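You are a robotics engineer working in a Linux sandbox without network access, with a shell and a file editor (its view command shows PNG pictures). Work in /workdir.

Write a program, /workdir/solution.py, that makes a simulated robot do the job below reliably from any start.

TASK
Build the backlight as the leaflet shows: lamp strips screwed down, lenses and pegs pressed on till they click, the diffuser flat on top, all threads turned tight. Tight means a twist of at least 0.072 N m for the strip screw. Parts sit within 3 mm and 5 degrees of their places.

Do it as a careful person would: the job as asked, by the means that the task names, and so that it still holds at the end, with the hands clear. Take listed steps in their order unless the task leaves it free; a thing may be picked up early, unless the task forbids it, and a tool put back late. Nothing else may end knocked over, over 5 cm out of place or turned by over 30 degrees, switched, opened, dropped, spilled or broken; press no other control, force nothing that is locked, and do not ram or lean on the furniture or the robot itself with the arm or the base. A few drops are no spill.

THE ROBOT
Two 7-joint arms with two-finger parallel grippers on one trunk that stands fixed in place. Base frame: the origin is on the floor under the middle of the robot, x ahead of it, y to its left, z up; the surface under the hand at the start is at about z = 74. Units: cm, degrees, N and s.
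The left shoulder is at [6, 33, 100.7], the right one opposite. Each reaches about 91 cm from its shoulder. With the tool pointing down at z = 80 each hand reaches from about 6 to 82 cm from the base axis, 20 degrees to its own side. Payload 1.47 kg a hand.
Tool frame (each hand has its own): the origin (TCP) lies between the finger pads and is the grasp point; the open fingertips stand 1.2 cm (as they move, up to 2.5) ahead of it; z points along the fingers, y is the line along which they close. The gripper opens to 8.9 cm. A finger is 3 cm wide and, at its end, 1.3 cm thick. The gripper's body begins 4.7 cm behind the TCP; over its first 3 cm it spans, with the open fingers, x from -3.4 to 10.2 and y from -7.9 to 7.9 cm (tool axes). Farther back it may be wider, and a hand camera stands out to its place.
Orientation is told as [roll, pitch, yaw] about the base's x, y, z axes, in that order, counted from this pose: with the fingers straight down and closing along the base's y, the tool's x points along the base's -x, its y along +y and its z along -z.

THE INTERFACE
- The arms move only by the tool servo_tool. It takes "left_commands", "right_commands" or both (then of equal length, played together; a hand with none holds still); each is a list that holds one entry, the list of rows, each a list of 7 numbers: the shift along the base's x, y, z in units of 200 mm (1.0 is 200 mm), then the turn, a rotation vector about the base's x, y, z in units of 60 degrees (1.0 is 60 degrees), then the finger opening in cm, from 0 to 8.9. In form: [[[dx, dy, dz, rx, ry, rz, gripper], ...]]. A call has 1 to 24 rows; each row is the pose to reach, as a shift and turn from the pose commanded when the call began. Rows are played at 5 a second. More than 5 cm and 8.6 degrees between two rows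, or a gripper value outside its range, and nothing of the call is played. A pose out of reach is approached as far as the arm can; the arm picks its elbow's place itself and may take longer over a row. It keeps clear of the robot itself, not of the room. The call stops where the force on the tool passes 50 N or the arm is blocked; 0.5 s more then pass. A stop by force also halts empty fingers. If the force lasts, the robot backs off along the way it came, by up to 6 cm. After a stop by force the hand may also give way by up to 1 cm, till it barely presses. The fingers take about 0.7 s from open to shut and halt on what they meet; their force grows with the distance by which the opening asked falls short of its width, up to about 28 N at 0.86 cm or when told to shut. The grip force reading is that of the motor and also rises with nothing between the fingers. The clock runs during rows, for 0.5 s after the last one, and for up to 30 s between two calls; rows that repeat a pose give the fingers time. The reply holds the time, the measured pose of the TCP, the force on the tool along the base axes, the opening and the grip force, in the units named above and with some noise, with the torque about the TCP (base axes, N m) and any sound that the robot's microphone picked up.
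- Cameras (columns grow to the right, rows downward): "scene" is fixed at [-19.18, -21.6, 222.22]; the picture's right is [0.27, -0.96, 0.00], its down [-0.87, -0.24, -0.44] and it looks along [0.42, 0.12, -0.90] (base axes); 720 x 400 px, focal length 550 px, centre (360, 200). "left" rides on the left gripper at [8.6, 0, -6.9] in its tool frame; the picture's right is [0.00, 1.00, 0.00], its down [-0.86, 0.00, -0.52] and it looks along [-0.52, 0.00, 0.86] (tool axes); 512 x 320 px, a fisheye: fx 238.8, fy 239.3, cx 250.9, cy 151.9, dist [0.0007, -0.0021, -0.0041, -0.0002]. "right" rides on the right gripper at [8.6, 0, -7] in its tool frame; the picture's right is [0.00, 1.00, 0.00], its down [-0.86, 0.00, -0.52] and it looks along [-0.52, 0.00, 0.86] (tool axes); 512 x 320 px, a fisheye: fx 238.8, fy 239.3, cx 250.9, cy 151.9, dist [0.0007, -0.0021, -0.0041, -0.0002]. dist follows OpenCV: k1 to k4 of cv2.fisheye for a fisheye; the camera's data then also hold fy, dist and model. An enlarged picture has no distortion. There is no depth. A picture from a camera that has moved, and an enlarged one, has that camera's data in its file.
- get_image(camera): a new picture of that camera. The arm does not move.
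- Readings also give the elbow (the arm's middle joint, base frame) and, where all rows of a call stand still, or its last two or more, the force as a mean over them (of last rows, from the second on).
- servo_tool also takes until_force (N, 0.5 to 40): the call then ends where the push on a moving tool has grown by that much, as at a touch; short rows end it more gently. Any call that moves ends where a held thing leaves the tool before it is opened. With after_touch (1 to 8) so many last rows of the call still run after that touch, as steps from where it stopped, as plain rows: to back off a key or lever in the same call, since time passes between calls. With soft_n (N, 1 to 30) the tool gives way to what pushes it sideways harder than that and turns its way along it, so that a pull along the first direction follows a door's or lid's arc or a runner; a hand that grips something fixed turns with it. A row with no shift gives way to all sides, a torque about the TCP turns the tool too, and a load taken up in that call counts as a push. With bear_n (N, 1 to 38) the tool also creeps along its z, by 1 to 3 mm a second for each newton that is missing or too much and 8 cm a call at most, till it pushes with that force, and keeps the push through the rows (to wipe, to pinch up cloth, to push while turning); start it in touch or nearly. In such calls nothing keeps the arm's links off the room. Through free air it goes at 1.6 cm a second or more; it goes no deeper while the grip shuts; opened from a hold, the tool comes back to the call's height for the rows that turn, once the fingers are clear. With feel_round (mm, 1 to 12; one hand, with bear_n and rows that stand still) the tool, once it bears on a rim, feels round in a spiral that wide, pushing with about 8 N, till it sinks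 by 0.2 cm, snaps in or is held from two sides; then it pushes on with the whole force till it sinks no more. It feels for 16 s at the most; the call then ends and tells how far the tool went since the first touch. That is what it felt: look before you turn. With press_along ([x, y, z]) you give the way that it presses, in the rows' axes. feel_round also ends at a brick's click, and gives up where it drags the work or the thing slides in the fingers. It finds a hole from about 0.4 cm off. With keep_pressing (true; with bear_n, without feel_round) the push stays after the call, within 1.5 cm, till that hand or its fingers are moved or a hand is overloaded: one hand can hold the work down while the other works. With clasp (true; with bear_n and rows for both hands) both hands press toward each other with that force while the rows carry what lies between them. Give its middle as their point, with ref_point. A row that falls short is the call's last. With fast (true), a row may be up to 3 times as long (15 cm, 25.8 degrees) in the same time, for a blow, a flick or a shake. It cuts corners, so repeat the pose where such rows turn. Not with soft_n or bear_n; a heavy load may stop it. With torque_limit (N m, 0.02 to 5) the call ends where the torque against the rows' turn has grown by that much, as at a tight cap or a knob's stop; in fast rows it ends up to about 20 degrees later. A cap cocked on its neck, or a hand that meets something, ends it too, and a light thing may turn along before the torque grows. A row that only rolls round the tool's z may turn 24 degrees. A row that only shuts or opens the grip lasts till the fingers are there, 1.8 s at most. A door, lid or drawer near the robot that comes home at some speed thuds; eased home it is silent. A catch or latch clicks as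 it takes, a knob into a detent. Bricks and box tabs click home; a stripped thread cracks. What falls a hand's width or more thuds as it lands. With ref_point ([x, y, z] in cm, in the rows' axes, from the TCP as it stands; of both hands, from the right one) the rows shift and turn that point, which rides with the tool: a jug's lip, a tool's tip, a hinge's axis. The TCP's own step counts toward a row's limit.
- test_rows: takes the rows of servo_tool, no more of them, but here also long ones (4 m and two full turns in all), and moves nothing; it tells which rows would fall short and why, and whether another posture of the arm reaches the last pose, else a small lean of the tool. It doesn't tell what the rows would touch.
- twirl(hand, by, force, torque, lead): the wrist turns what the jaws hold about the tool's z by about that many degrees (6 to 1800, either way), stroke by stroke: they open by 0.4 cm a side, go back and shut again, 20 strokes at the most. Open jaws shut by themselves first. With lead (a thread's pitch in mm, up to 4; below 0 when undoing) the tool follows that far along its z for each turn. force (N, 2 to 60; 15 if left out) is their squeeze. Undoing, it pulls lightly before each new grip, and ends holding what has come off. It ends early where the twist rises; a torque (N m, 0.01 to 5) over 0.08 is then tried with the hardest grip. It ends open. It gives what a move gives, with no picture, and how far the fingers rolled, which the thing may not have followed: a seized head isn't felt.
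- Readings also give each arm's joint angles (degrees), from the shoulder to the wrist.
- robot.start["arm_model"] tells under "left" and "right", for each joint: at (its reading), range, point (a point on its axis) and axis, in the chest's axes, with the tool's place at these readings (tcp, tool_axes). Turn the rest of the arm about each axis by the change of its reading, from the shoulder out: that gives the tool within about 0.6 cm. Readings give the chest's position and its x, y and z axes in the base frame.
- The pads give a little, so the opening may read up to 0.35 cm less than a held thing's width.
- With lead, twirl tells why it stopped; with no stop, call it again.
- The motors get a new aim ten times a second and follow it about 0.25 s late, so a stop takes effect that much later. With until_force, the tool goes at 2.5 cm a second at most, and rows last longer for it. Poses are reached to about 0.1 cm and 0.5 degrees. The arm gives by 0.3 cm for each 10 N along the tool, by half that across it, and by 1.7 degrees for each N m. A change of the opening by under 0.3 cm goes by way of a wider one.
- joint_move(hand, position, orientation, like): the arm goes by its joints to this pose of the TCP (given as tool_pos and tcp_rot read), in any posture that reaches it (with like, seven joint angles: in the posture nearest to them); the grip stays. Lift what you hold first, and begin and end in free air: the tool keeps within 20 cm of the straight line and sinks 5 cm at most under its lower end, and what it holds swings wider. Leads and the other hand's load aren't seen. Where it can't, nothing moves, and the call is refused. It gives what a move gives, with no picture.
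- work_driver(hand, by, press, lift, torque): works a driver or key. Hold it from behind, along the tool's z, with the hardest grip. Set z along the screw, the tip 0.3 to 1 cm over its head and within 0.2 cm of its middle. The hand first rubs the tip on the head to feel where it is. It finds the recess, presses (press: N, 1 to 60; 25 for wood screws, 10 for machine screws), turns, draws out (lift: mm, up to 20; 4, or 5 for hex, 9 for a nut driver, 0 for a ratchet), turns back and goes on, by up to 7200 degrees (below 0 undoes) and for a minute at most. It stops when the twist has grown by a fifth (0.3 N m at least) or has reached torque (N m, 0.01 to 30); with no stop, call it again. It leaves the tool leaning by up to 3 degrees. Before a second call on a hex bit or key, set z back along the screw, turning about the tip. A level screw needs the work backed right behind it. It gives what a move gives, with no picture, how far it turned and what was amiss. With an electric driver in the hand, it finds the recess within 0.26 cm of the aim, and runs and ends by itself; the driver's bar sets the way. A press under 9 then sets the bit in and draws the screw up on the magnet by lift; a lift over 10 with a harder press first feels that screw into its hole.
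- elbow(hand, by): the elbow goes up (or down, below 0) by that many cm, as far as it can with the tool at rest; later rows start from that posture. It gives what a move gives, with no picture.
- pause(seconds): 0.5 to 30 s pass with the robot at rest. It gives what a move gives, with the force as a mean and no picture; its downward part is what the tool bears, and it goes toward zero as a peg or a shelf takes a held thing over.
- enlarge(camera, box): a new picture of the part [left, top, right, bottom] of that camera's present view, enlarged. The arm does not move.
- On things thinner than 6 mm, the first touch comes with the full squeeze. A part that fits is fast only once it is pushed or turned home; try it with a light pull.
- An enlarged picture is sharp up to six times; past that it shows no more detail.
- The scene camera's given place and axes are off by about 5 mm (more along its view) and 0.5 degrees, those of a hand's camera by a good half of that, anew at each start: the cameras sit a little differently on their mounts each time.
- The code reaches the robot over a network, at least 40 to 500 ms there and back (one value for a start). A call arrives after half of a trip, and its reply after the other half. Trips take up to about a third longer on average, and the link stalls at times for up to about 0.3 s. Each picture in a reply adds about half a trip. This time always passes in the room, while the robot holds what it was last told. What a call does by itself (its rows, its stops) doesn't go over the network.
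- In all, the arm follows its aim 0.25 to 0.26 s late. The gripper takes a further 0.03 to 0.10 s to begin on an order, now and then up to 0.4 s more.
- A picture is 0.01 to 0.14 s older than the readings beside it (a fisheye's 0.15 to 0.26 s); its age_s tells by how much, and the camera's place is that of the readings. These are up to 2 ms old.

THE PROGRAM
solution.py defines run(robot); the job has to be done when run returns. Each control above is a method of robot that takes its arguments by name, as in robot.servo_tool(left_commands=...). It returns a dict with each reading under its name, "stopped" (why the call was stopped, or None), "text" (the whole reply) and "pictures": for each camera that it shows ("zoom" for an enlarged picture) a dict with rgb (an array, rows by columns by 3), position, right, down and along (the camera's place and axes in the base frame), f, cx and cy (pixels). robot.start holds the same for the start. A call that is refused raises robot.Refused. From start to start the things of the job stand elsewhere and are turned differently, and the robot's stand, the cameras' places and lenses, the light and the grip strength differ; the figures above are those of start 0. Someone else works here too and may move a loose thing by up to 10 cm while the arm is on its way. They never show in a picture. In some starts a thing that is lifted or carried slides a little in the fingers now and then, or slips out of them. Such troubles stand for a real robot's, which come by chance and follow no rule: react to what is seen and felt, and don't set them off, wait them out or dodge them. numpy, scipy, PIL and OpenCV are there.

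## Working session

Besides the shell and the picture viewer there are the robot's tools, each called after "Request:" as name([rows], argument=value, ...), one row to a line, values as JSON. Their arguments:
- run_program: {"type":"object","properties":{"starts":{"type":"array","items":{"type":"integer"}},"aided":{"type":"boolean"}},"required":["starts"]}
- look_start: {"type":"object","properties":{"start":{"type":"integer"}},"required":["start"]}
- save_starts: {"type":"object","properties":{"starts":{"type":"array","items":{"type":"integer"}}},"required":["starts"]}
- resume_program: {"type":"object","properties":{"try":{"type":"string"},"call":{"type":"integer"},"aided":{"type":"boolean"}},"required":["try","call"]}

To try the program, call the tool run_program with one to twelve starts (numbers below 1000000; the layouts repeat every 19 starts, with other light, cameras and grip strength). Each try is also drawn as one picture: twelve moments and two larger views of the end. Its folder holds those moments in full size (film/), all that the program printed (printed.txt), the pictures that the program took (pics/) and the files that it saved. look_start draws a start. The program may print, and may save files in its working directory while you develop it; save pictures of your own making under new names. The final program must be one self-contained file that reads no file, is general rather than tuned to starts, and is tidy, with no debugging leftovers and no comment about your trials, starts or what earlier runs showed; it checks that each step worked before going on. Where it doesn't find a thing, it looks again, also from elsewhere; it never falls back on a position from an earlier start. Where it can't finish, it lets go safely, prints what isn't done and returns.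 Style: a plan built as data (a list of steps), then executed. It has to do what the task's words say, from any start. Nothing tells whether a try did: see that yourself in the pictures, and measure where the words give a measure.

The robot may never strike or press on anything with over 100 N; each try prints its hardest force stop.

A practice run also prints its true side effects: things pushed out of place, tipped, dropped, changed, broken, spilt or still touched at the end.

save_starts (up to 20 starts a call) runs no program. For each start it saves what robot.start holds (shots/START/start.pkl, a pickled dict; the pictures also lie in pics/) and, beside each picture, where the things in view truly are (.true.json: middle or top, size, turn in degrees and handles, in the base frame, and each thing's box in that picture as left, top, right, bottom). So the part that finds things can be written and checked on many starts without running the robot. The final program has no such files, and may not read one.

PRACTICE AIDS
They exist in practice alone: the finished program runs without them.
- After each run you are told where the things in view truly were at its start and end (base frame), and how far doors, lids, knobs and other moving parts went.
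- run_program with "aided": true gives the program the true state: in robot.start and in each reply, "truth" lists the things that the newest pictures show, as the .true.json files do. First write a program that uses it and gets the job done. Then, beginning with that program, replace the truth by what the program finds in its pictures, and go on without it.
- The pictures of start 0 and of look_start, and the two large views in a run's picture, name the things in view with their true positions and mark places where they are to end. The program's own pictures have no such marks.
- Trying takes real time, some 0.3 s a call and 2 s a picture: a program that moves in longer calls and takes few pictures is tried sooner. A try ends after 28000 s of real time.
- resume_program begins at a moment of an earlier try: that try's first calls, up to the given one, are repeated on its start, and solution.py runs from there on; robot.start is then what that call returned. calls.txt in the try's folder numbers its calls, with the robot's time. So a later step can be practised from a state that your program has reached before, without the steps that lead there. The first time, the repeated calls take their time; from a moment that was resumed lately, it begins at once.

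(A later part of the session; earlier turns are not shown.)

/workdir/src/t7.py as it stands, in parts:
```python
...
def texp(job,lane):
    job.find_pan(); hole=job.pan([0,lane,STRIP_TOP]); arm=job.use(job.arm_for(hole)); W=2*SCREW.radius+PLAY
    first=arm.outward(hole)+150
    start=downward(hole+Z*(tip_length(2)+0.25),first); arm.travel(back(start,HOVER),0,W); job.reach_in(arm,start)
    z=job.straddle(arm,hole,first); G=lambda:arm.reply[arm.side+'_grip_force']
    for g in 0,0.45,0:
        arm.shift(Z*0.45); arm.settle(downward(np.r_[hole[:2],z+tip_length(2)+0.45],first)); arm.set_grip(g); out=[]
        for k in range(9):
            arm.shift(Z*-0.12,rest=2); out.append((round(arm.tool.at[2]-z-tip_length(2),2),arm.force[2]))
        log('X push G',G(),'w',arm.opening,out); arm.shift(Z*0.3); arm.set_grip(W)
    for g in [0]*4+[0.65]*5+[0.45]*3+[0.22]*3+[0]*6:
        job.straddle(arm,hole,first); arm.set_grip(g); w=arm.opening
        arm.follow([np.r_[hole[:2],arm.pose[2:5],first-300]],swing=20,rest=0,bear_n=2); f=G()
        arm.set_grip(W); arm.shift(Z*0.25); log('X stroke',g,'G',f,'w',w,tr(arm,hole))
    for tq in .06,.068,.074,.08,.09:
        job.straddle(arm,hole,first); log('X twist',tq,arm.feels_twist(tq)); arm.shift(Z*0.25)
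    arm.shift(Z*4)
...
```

```bash
cd /workdir; for s in 16 10 8 7; do echo "== $s"; grep "^X" runs/029_start$s/out.txt | sed 's/np.float64//g; s/, /,/g; s/\.0\b//g; s/[()]//g; s/X stroke/s/' | awk '/^s /{printf "%s g%s %s | ",$2,$4,$7; next}{print ""; print}' | cut -c1-900 | grep -v '^$'; done; grep "locate MAT" runs/029_*/out.txt | cut -c1-90 | head -4
```

```text
== 16
X truth ['backlight pan','diffuser plate','lamp strip','lamp strip','lamp lens','lamp lens','lamp lens','lamp lens','lamp lens','lamp lens','lamp lens','lamp lens','support peg','support peg','support peg','support peg']
X short -0
X w 3.41
X lift False [-0.6,-0.1,-0.5] 3.41
== 10
X push G 21.9 w 0.88 [0.43,4.9,0.43,6.6,0.42,9.3,0.41,11.7,0.39,11.8,0.37,13.1,0.36,15.1,0.31,17.9,0.27,19.7]
X push G 9.3 w 0.92 [0.44,4.9,0.34,6.1,0.33,8.2,0.31,10.7,0.27,11,0.24,14.1,0.23,14.4,0.22,18.2,0.22,22.3]
X push G 22.1 w 0.85 [0.43,2.6,0.42,5.4,0.41,9.2,0.39,9.4,0.36,10.7,0.35,14.1,0.33,15,0.31,17.7,0.25,19.4]
0 g21.8 [-91,74,-160,74.7] | 0 g22 [-92,74,-96,74.6] | 0 g22.5 [-92,74,-32,74.6] | 0 g21.8 [-92,74,28,74.5] | 0.65 g5.9 [-92,74,107,74.4] | 0.65 g5.9 [-92,74,-131,74.4] | 0.65 g14.1 [-92,74,-162,74.4] | 0.65 g5 [-92,74,-162,74.4] | 0.65 g15.6 [-92,74,-172,74.4] | 0.45 g9.9 [-92,74,-174,74.4] | 0.45 g10.3 [-92,74,-174,74.4] | 0.45 g10.2 [-92,74,-175,74.4] | 0.22 g17.1 [-92,74,-178,74.4] | 0.22 g16.9 [-92,74,180,74.4] | 0.22 g16.9 [-92,74,178,74.4] | 0 g21.8 [-92,74,175,74.4] | 0 g21.9 [-92,74,172,74.4] | 0 g22.5 [-92,74,170,74.4] | 0 g21.6 [-92,74,169,74.4] | 0 g22 [-92,74,168,74.4] | 0 g21.7 [-93,74,167,74.4] | 
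X twist 0.06 True
X twist 0.07 False
X twist 0.07 False
X twist 0.08 False
X twist 0.09 False
== 8
X push G 25.6 w 0.93 [0.43,3.5,0.43,4.7,0.42,8.2,0.4,10.5,0.32,13.3,0.3,17.3,0.28,16.7,0.24,18.5,0.2,21.9]
X push G 15.2 w 0.9 [0.42,2.4,0.42,5.5,0.4,7.2,0.32,6.8,0.3,9.6,0.28,13.3,0.23,12.5,0.21,18.8,0.2,17]
X push G 26.2 w 0.92 [0.47,5.7,0.46,8.7,0.44,9.4,0.42,12.6,0.35,14.6,0.33,15.5,0.29,17.7,0.23,19.4,0.2,20.4]
0 g25.9 [-90,74,142,74.7] | 0 g25.6 [-90,74,-149,74.6] | 0 g25.8 [-90,74,-84,74.6] | 0 g26 [-90,74,-22,74.5] | 0.65 g16.9 [-90,74,42,74.4] | 0.65 g17.6 [-90,74,159,74.4] | 0.65 g9.3 [-91,74,157,74.4] | 0.65 g7.5 [-91,74,147,74.4] | 0.65 g18 [-91,74,142,74.4] | 0.45 g15.3 [-91,74,141,74.4] | 0.45 g14.8 [-91,74,138,74.4] | 0.45 g14.1 [-91,74,135,74.4] | 0.22 g14 [-91,74,133,74.4] | 0.22 g15.8 [-91,74,131,74.4] | 0.22 g15.3 [-91,74,130,74.4] | 0 g25.9 [-91,74,129,74.4] | 0 g25.9 [-91,74,125,74.4] | 0 g26.1 [-91,74,120,74.4] | 0 g25.5 [-91,74,119,74.4] | 0 g25.7 [-91,74,118,74.4] | 0 g25.6 [-91,74,118,74.4] | 
X twist 0.06 False
X twist 0.07 False
X twist 0.07 False
X twist 0.08 False
X twist 0.09 False
== 7
X push G 28 w 0.88 [0.46,2.8,0.46,4,0.45,4.8,0.45,9.8,0.43,9.9,0.41,11,0.38,12.3,0.35,14.4,0.33,16]
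X push G 19.8 w 0.86 [0.36,2.7,0.35,4.6,0.35,5.9,0.34,7.3,0.34,11.6,0.33,11.5,0.29,13,0.27,12.7,0.25,14.9]
X push G 28.4 w 0.88 [0.4,2.4,0.4,4.8,0.39,4.9,0.38,7.1,0.37,7.8,0.36,11.6,0.34,11.2,0.33,12.5,0.32,13.4]
0 g27.7 [-91,74,-38,74.7] | 0 g27.7 [-91,74,25,74.6] | 0 g27.9 [-91,74,86,74.6] | 0 g28.2 [-91,74,146,74.5] | 0.65 g17.5 [-91,74,-150,74.4] | 0.65 g7.4 [-91,74,-6,74.4] | 0.65 g5.4 [-91,74,-8,74.4] | 0.65 g4 [-91,74,-10,74.4] | 0.65 g3.9 [-91,74,-11,74.4] | 0.45 g9.9 [-91,74,-17,74.4] | 0.45 g10.1 [-91,74,-21,74.4] | 0.45 g19.1 [-91,74,-33,74.4] | 0.22 g16.9 [-91,74,-38,74.4] | 0.22 g17.5 [-91,74,-40,74.4] | 0.22 g16.4 [-91,74,-43,74.4] | 0 g27.8 [-91,74,-45,74.4] | 0 g27.6 [-91,74,-48,74.4] | 0 g27.7 [-91,74,-48,74.4] | 0 g28.5 [-91,74,-52,74.4] | 0 g28.1 [-91,74,-53,74.4] | 0 g28.4 [-91,74,-53,74.4] | 
X twist 0.06 True
X twist 0.07 True
X twist 0.07 True
X twist 0.08 False
X twist 0.09 False
runs/029_start0/out.txt:   locate MAT [15] [0.92] [39.85, 21.5, 74.03] y-0.1 t0
runs/029_start10/out.txt:   locate MAT [15] [0.93] [44.88, 6.58, 74.03] y0.0 t0
runs/029_start12/out.txt:   locate MAT [15] [0.93] [39.87, 16.49, 74.02] y0.2 t0
runs/029_start13/out.txt:   locate MAT [15] [0.95] [44.77, 11.6, 74.03] y-0.0 t0
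```

```bash
cd /workdir; wc src/final/*.py; cat build.sh lg.sh resume.sh
```

```text
  312  1638 13614 src/final/a_vision.py
  126   855  5979 src/final/b_things.py
  225  1310 10933 src/final/c_arm.py
  295  1785 14802 src/final/d_job.py
  255  1443 12350 src/final/e_take.py
  413  2349 20622 src/final/f_steps.py
   47   195  1662 src/final/g_run.py
   67   319  4396 src/final/z_dev.py
 1740  9894 84358 total
#!/bin/bash
# build.sh dev [extra.py ...] | build.sh final
cd /workdir/src/final
if [ "$1" = final ]; then cat [a-g]_*.py | grep -v '#D$' > /workdir/solution.py
else shift; cat [a-g]_*.py z_dev.py > /workdir/solution.py; for f in "$@"; do cat /workdir/$f >> /workdir/solution.py; done; fi
cd /workdir && python3 -m py_compile solution.py && python3 -m pyflakes solution.py 2>/dev/null | head; wc -l solution.py
#!/bin/bash
# lg.sh RUN from to
sed -n "${2:-1},${3:-9999}p" /workdir/runs/$1/out.txt | sed -e 's/, /,/g' -e "s/'until_force'/uf/; s/'torque_limit'/tq/; s/'bear_n'/bn/; s/^   //; s/\.0\b//g" | cut -c1-${W:-190}
#!/bin/bash
# resume.sh RUNDIR call [extra.py]: build with the state at that call
cd /workdir; python3 - <<P
for l in open('runs/$1/states.txt'):
    n,S=eval(l)
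    if n==$2: open('tmp/state.py','w').write('STATE='+repr(S)+'\n'); print('ok')
P
./build.sh dev tmp/state.py $3
```

```bash
cd /workdir; cat src/final/a_vision.py src/final/b_things.py
```

```text
"""Builds the television backlight: strips, screws, lenses, pegs and diffuser.

Things are found by fitting their edges to the hand cameras' pictures. The job is a list of steps
(see make_plan); each step checks its own result and is tried again after a mishap.
Lengths are in cm, angles in degrees and forces in N.
"""
from contextlib import suppress
from dataclasses import dataclass, field
from functools import cache
from heapq import heapify, heappop, heappush
from itertools import product

import cv2
import numpy as np
from scipy.optimize import least_squares, minimize
from scipy.spatial.transform import Rotation

X, Y, Z = np.eye(3)


class Mishap(Exception):
    """A step did not go as it should."""


class Stuck(Mishap):
    """The thing in the fingers holds fast."""


def check(condition, trouble):
    if not condition:
        raise Mishap(trouble)


# ---------------------------------------------------------------- geometry

def unit(v):
    return v / np.linalg.norm(v, axis=-1, keepdims=True)


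def wrap(angle, near=0.0):
    """The same angle, within half a turn of `near`."""
    return near + (angle - near + 180) % 360 - 180


def heading(angle):
    angle = np.radians(angle)
    return np.stack([np.cos(angle), np.sin(angle), 0 * angle], axis=-1)


def bearing(v):
    return np.degrees(np.arctan2(v[1], v[0]))


def apart(a, b):
    """Distance as seen from above."""
    return np.linalg.norm(np.asarray(a)[..., :2] - np.asarray(b)[..., :2], axis=-1)


def turn(vector):
    return Rotation.from_rotvec(vector, degrees=True).as_matrix()


class Frame:
    """A place and three axes (the columns of `axes`)."""

    def __init__(self, at=(0, 0, 0), axes=np.eye(3)):
        self.at, self.axes = np.array(at, float), axes

    def __call__(self, points):
        return self.at + np.asarray(points) @ self.axes.T

    def __matmul__(self, other):
        return Frame(self(other.at), self.axes @ other.axes)

    def local(self, points):
        return (np.asarray(points) - self.at) @ self.axes

    def inverse(self):
        return Frame(self.local([0, 0, 0]), self.axes.T)

    def moved(self, shift=(0, 0, 0), rotation=(0, 0, 0)):
        return Frame(self.at + shift, turn(rotation) @ self.axes)

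    @property
    def yaw(self):
        return bearing(self.axes[:, 0])

    @property
    def tilt(self):
        return float(np.degrees(np.arccos(np.clip(self.axes[2, 2], -1, 1))))


# ---------------------------------------------------------------- shapes

class Drawing:
    """Fixed edges: straight pieces, and level circles given as (x, y, z, radius)."""

    def __init__(self, lines=(), circles=(), pitch=0.5):
        points, tangents = [], []
        for a, b in np.array(lines, float):
            count = int(np.ceil(np.linalg.norm(b - a) / pitch))
            points += list(a + np.outer((np.arange(count) + 0.5) / count, b - a))
            tangents += [unit(b - a)] * count
        for *centre, radius in circles:
            points += [centre + radius * heading(a) for a in range(0, 360, 15)]
            tangents += [heading(a + 90) for a in range(0, 360, 15)]
        self.points, self.tangents = np.array(points), np.array(tangents)

    def edges(self, eye):
        return self.points, self.tangents


class Turned:
    """A body of revolution about z, given by its profile of (radius, height) from the bottom up."""

    def __init__(self, profile):
        self.r, self.h = np.array(profile, float).T

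    def edges(self, eye, count=48):
        """Points and tangents of the rims and outlines that show from `eye`."""
        r, h, dr, dh = self.r, self.h, np.diff(self.r), np.diff(self.h)
        toward, distance = bearing(eye), apart(eye, [0, 0])
        angles = np.arange(count) * 360 / count
        spokes = heading(toward + angles)
        limit = dh * r[:-1] + dr * (eye[2] - h[:-1])
        facing = np.outer(dh * distance, np.cos(np.radians(angles))) > limit[:, None]
        bends = abs(np.diff(np.degrees(np.arctan2(dh, dr))))
        points, tangents = [], []
        for i in range(1, len(r) - 1):
            smooth = 1 < bends[i - 1] < 40  # such a rim shows only as an outline
            shown = facing[i - 1] ^ facing[i] if smooth else facing[i - 1] | facing[i]
            shown &= np.arange(count) % round(r.max() / r[i]) == 0
            points += list(spokes[shown] * r[i] + Z * h[i])
            tangents += list(np.cross(Z, spokes[shown]))
        for i in np.flatnonzero(abs(limit) < abs(dh * distance)):
            graze = np.degrees(np.arccos(limit[i] / (dh[i] * distance)))
            foreshortened = np.hypot(dr[i], dh[i]) * distance / np.linalg.norm(eye)
            pieces = round(foreshortened * count / (2 * np.pi * r.max()))
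            for spoke in heading(toward + graze), heading(toward - graze):
                for share in (np.arange(pieces) + 0.5) / max(pieces, 1):
                    points.append(spoke * (r[i] + share * dr[i]) + Z * (h[i] + share * dh[i]))
                    tangents.append(unit(spoke * dr[i] + Z * dh[i]))
        points, tangents = np.array(points), np.array(tangents)
        rays = points + unit(eye - points) * np.linspace(0.03, 3, 60)[:, None, None]
        body = np.interp(rays[..., 2], h + np.arange(len(h)) * 1e-6, r, 0, 0)
        clear = (apart(rays, [0, 0]) > body - 0.02).all(axis=0) & (abs(tangents @ unit(eye)) < 0.9)
        return points[clear], tangents[clear]


class Block:
    """A solid that reaches up to `top`, over these ranges of its frame's x and y."""

    def __init__(self, frame, x, y, top):
        self.top = frame @ Frame([np.mean(x), np.mean(y), top])
        self.half = np.array([np.ptp(x), np.ptp(y)]) / 2

    def is_under(self, point):
        return (abs(self.top.local(point)[:2]) < self.half).all()

    def gap(self, points):
        """How far these points are from it; below zero within it."""
        x, y, z = np.moveaxis(self.top.local(points), -1, 0)
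        beyond = np.array([abs(x) - self.half[0], abs(y) - self.half[1], z])
        return np.linalg.norm(beyond.clip(0), axis=0) + beyond.max(axis=0).clip(None, 0)


def walls(frame, x, y, thickness, top):
    sides = [((end, end + step), y) for end, step in zip(x, (thickness, -thickness))]
    sides += [(x, (end, end + step)) for end, step in zip(y, (thickness, -thickness))]
    return [Block(frame, *side, top) for side in sides]


def chain(corners, z):
    return [((*a, z), (*b, z)) for a, b in zip(corners, corners[1:])]


def rectangle(x, y, z):
    return chain([(x[0], y[0]), (x[1], y[0]), (x[1], y[1]), (x[0], y[1]), (x[0], y[0])], z)


def span(half):
    return -half, half


# ---------------------------------------------------------------- pictures

def sample(image, pixels):
    flat = np.reshape(pixels, (-1, pixels.shape[-2], 2)).astype(np.float32)
    values = cv2.remap(image, flat[..., 0], flat[..., 1], cv2.INTER_LINEAR)
    return values.reshape(*pixels.shape[:-1], -1)


class View:
    """A picture and its camera; `fix` (a shift and a turn) corrects how the camera is mounted."""

    FAINT = 0.03  # an edge with this contrast counts half

    def __init__(self, picture, fix=np.zeros(6)):
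        self.picture, self.rgb, self.tensors = picture, picture["rgb"], {}
        axes = np.c_[picture["right"], picture["down"], picture["along"]]
        self.camera = Frame(picture["position"], axes) @ Frame(fix[:3], turn(fix[3:]))

    def project(self, points):
        p, seen = self.picture, self.camera.local(points)
        if p.get("model") == "fisheye":
            off_axis = apart(seen, [0, 0]) + 1e-9
            angle = np.arctan2(off_axis, seen[..., 2])
            scale = angle * np.polyval([*p["dist"][::-1], 1], angle ** 2) / off_axis
            return seen[..., :2] * scale[..., None] * [p["f"], p["fy"]] + [p["cx"], p["cy"]]
        return seen[..., :2] / np.maximum(seen[..., 2:], 0.1) * p["f"] + [p["cx"], p["cy"]]

    def cast(self, pixels, z):
        """The points at height z that these pixels of an undistorted picture show."""
        p = self.picture
        flat = (np.asarray(pixels, float) - [p["cx"], p["cy"]]) / p["f"]
        rays = np.concatenate([flat, np.ones_like(flat[..., :1])], axis=-1) @ self.camera.axes.T
        return self.camera.at + rays * (z - self.camera.at[2]) / rays[..., 2:]

    def scale(self, point):
        """Pixels per cm at this point."""
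        return self.picture["f"] / np.linalg.norm(point - self.camera.at)

    def shows(self, points, margin=0):
        pixels, size = self.project(points), np.array(self.rgb.shape[1::-1])
        return ((pixels > margin) & (pixels < size - 1 - margin)).all(axis=-1)

    def from_above(self, centre, size, grain):
        """The square round `centre` as a camera at the same place would see it, looking down."""
        eye, count = self.camera.at, int(size / grain)
        cx, cy = (count - 1) / 2 + (eye - centre)[:2] * [1, -1] / grain
        flat = View(dict(rgb=None, position=eye, right=X, down=-Y, along=-Z,
                         f=(eye[2] - centre[2]) / grain, cx=cx, cy=cy))
        ground = flat.cast(np.mgrid[:count, :count].T, centre[2])
        blur = max(0.3, 0.4 * grain * self.scale(centre))
        flat.rgb = sample(cv2.GaussianBlur(self.rgb, (0, 0), blur), self.project(ground))
        return flat

    def tensor(self, blur):
        """For each pixel: the edge's doubled direction (two numbers) and its squared contrast."""
        if blur not in self.tensors:
            shade = cv2.GaussianBlur(np.log(self.rgb.astype(np.float32) + 20), (0, 0), blur)
            gx, gy = (cv2.Sobel(shade, -1, *d) * (0.31 * blur) for d in ((1, 0), (0, 1)))
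            parts = gx * gx - gy * gy, 2 * gx * gy, gx * gx + gy * gy
            self.tensors[blur] = np.dstack([part.mean(axis=2) for part in parts]).astype("f")
        return self.tensors[blur]

    def trace(self, points, tangents):
        """Where these edges lie in the picture, and the doubled directions of their normals."""
        pixels = self.project(points)
        dx, dy = unit(self.project(points + 0.01 * tangents) - pixels).T
        return pixels, np.c_[dy * dy - dx * dx, -2 * dx * dy]

    def contrast(self, points, tangents, blur):
        """How strong an edge the picture has along each of these edges."""
        pixels, normals = self.trace(points, tangents)
        found = sample(self.tensor(blur), pixels)
        return np.sqrt(np.abs(found[:, 2] + (found[:, :2] * normals).sum(axis=1)) / 2)

    def match(self, shape, frame):
        """From 0 (chance) to 1: how well the picture's edges run along those of the shape."""
        points, tangents = shape.edges(frame.local(self.camera.at))
        shown = self.shows(frame(points))
        if shown.mean() < 0.3:
            return 0.0
        pixels, normals = self.trace(frame(points[shown]), tangents[shown] @ frame.axes.T)
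        found = sample(self.tensor(1.5), pixels)
        return np.mean((found[:, :2] * normals).sum(axis=1) / (found[:, 2] + self.FAINT ** 2))


def search(view, shape, postures, centre, size, grain, least):
    """Where in the square round `centre` the shape may be: (match, frame), the best first."""
    outlines = [shape.edges(Frame(centre, axes).local(view.camera.at)) for axes in postures]
    reach = int(max(np.linalg.norm(points, axis=1).max() for points, _ in outlines) / grain) + 4
    flat = view.from_above(centre, size + 2 * reach * grain, grain)
    tensor = flat.tensor(1.0)
    directions = tensor[..., :2] / (tensor[..., 2:] + np.float32(View.FAINT ** 2))
    maps = []
    for axes, (points, tangents) in zip(postures, outlines):
        pixels, normals = flat.trace(centre + points @ axes.T, tangents @ axes.T)
        columns, rows = np.rint(pixels - flat.project(centre) + reach).astype(int).T
        stencil = np.zeros((2 * reach + 1, 2 * reach + 1, 2), np.float32)
        np.add.at(stencil, (rows.clip(0, 2 * reach), columns.clip(0, 2 * reach)), normals)
        maps.append(cv2.matchTemplate(directions, stencil / len(points), cv2.TM_CCORR))
    best, which = np.max(maps, axis=0), np.argmax(maps, axis=0)
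    peaks = np.argwhere((best >= cv2.dilate(best, np.ones((7, 7)))) & (best > least))
    found = [(best[row, column],
              Frame(flat.cast([column + reach, row + reach], centre[2]),
                    postures[which[row, column]])) for row, column in peaks]
    return sorted(found, key=lambda item: -item[0])


def refine(views, shape, frame, shifts=(X, Y), turns=(), blurs=(4.0, 2.0, 1.2)):
    """Moves the frame along `shifts` and about `turns` till the shape's edges fit the views."""
    for blur in blurs:
        outlines = [shape.edges(frame.local(view.camera.at)) for view in views]
        step = blur / min(view.scale(frame.at) for view in views)
        lever = np.radians(np.linalg.norm(outlines[0][0], axis=1).max())
        basis = step * np.array([[*s, 0, 0, 0] for s in shifts]
                                + [[0, 0, 0, *(t / lever)] for t in turns])

        def misfit(amounts):
            trial = frame.moved(*np.split(amounts @ basis, 2))
            edges = [view.contrast(trial(points), tangents @ trial.axes.T, blur)
                     for view, (points, tangents) in zip(views, outlines)]
            return 1e-3 * amounts @ amounts - np.mean([np.log(e + 0.03).mean() for e in edges])

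        simplex = np.vstack([np.zeros(len(basis)), 0.7 * np.eye(len(basis))])
        options = dict(initial_simplex=simplex, xatol=0.04, fatol=1.0)
        best = minimize(misfit, simplex[0], method="Nelder-Mead", options=options).x
        frame = frame.moved(*np.split(best @ basis, 2))
    return frame

# ---------------------------------------------------------------- the things of the job

# The pan's frame lies on the middle of its floor; x runs toward the strips' connectors.
PAN_HALF, PAN_WALL = (18.05, 11.3), 1.3
PAN_FLOOR = 0.88  # above the table
PAN_RIM, PAN_GUIDES = 2.32, 3.2  # above the floor
LANES = (4.5, -4.5)
LEDS = (-10.0, -3.6, 3.6, 10.0)
PINS = (-13.2, 12.0)
PEG_HOLES = (-12.5, -4.5, 4.5, 12.5)
PAN_HOLES = [(0, y, 0) for y in LANES] + [(x, 0, 0) for x in PEG_HOLES]
STRIP_WIDTH, STRIP_TOP, LED_TOP = 1.8, 0.2, 0.46
STRIP_SPANS = span(14.5), span(STRIP_WIDTH / 2)
CONNECTOR, CONNECTOR_WIDTH = Frame([13.75, 0, 0.12]), 1.5  # where fingertips take it
DIFFUSER_HALF, DIFFUSER_THICKNESS = (17.45, 10.7), 0.2


def rim_piece(x, y):
    """The top of the pan's wall at one corner, up to the notches in the sides next to it."""
    outer, inner = PAN_HALF, np.subtract(PAN_HALF, PAN_WALL)
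    corners = [(2.5, inner[1]), inner, (inner[0], 2.5), (outer[0], 2.5), outer, (2.5, outer[1])]
    return chain(np.multiply(corners + corners[:1] * (y < 0), [x, y]).tolist(), PAN_RIM)


PAN = Drawing([line for x in (1, -1) for y in (1, -1) for line in rim_piece(x, y)])
HOLE = Drawing(circles=[(0, 0, 0, 0.25)])
LED = Drawing(circles=[(0, 0, 0, 0.36)])
# The frames of a strip and of the diffuser lie on the middles of their upper faces.
STRIP = Drawing(rectangle(*STRIP_SPANS, 0), [(x, 0, 0, 0.25) for x in (0, *PINS)]
                + [(x, 0, LED_TOP - STRIP_TOP, 0.36) for x in LEDS])
DIFFUSER = Drawing(rectangle(*map(span, DIFFUSER_HALF), 0))

# The strips come on a mat with a rim, two rails and a holder; a tray of cables lies beyond it.
# The mat's frame lies on the table under its middle; x runs away from the robot.
MAT_SPANS, TRAY_SPANS = (span(16), span(11.35)), ((19.8, 45), (-20.2, 11.9))
RAILS = [((x - 0.45, x + 0.45), (4.4, 10.65), 1.6) for x in span(7.07)]
HOLDER = (2.45, 13.8), (-4.5, 2.55), 1.4
HOLDER_HOLES = [(x, y, 1.4) for x in (4, 8, 12.5) for y in (-3, 1)]
DRIVER = [((-10.3, 0.2), (-9.4, -7.6), 2.9), ((-9.5, -0.4), (-10.1, -6.9), 3.6),
          ((-9.6, -2.4), (-10.6, -6.4), 1.3), ((0, 10.4), (-8.9, -8.1), 2.4)]
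CABLES = (21.8, 45), (-19.5, 11), 1.0
TABLE_SPANS = (-20.3, 50), (-130, 15.5)
MAT = Drawing(rectangle(span(15.9), span(11.2), 0.6) + rectangle(*HOLDER),
              [(*hole, 0.25) for hole in HOLDER_HOLES])


def mat_surfaces(mat):
    """What parts may lie on, on the mat and near it."""
    return [Block(mat, *block) for block in (HOLDER, *RAILS)] + [
        block for spans in (MAT_SPANS, TRAY_SPANS)
        for block in (Block(mat, *spans, 0.4), *walls(mat, *spans, 0.5, 0.8))]


def mat_clutter(mat, point):
    """The screwdriver, the cables, and the leaflet's slope, as near to the point as it may be."""
    leaflet = mat @ Frame(X * max(19, mat.local(point)[0] + 2.5), turn(Y * -55))
    return [Block(mat, *block) for block in (*DRIVER, CABLES)] + [Block(leaflet, (0, 40), (-75, -21.5), 0)]


class Part(Turned):
    """A sort of small part. Its frame lies on its axis, in the middle of its widest piece."""

    def __init__(self, name, profile, tint, brightness, bite, mark, mark_z, seat_z):
        r, h = np.array(profile).T
        body = h[r == r.max()]
        super().__init__(np.c_[r, h - body.mean()])
        self.name, self.radius, self.foot = name, r.max(), body.mean()
        self.half_body = np.ptp(body) / 2
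        self.tint, self.brightness = tint, brightness  # log of red and of blue to green; green
        self.bite = bite  # how far the fingertips reach past the frame
        self.mark, self.mark_z = mark, mark_z  # what shows where it goes, and how high in the pan
        self.seat_z = seat_z + self.foot  # the height of its frame in the pan when it is home

    def depth(self, frame):
        """How far its lowest point lies under its frame."""
        tilt = np.radians(frame.tilt)
        return (self.r * np.sin(tilt) - self.h * np.cos(tilt)).max()

    def block(self, frame):
        """The room that it takes."""
        length = np.ptp(self.h) if not is_standing(frame) else 0
        half = span(max(self.radius, 0.7 * length))
        return Block(Frame(frame.at), half, half, self.depth(frame @ Frame(axes=INVERTED[0])))

    def likeness(self, view, frame):
        """The match of the edges, less what is wrong with the colour."""
        spots = self.radius * np.linspace(0.3, 0.85, 36)[:, None] * heading(np.arange(36) * 50)
        colour = np.median(sample(view.rgb, view.project(frame(spots))), axis=0)
        red, green, blue = np.log(colour + 10)
        low, high = np.log(np.add(self.brightness, 10))
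        wrong = apart([red - green, blue - green], self.tint) + max(0, low - green, green - high)
        return view.match(self, frame) - 3 * max(0, wrong - 0.13)


LENS = Part("lens", [(0, 0), (0.4, 0), (0.88, 0), (0.88, 0.68), (0.745, 0.86), (0, 0.86)],
            tint=(-0.09, 0.0), brightness=(70, 255), bite=0.08,
            mark=LED, mark_z=LED_TOP, seat_z=STRIP_TOP)
PEG = Part("peg", [(0, 0), (0.25, 0), (0.25, 0.6), (0.65, 0.6), (0.65, 1.5), (0.29, 1.5),
                   (0.07, 2.8), (0, 2.8)],
           tint=(0.11, -0.39), brightness=(50, 255), bite=0.25,
           mark=HOLE, mark_z=0, seat_z=-0.6)
SCREW = Part("screw", [(0, 0), (0.25, 0), (0.25, 0.65), (0.44, 0.65), (0.44, 1.0), (0.35, 1.1),
                       (0.28, 1.1), (0, 1.1)],
             tint=(-0.02, 0.02), brightness=(0, 75), bite=0.22,
             mark=HOLE, mark_z=STRIP_TOP, seat_z=STRIP_TOP - 0.65)


def spun(first, last, step):
    return [turn(Z * angle) for angle in np.arange(first, last, step)]


UPRIGHT, INVERTED = [np.eye(3)], [turn(X * 180)]
LEANING = [axes @ turn(Y * 20) for axes in spun(0, 360, 45)]
LYING = [axes @ turn(Y * 90) for axes in spun(0, 360, 20)]
ANY_POSTURE = UPRIGHT + INVERTED + LYING


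def is_upright(frame):
    return frame.tilt < 40


def is_standing(frame):
    """Upright or upside down."""
    return abs(frame.tilt - 90) > 50
```

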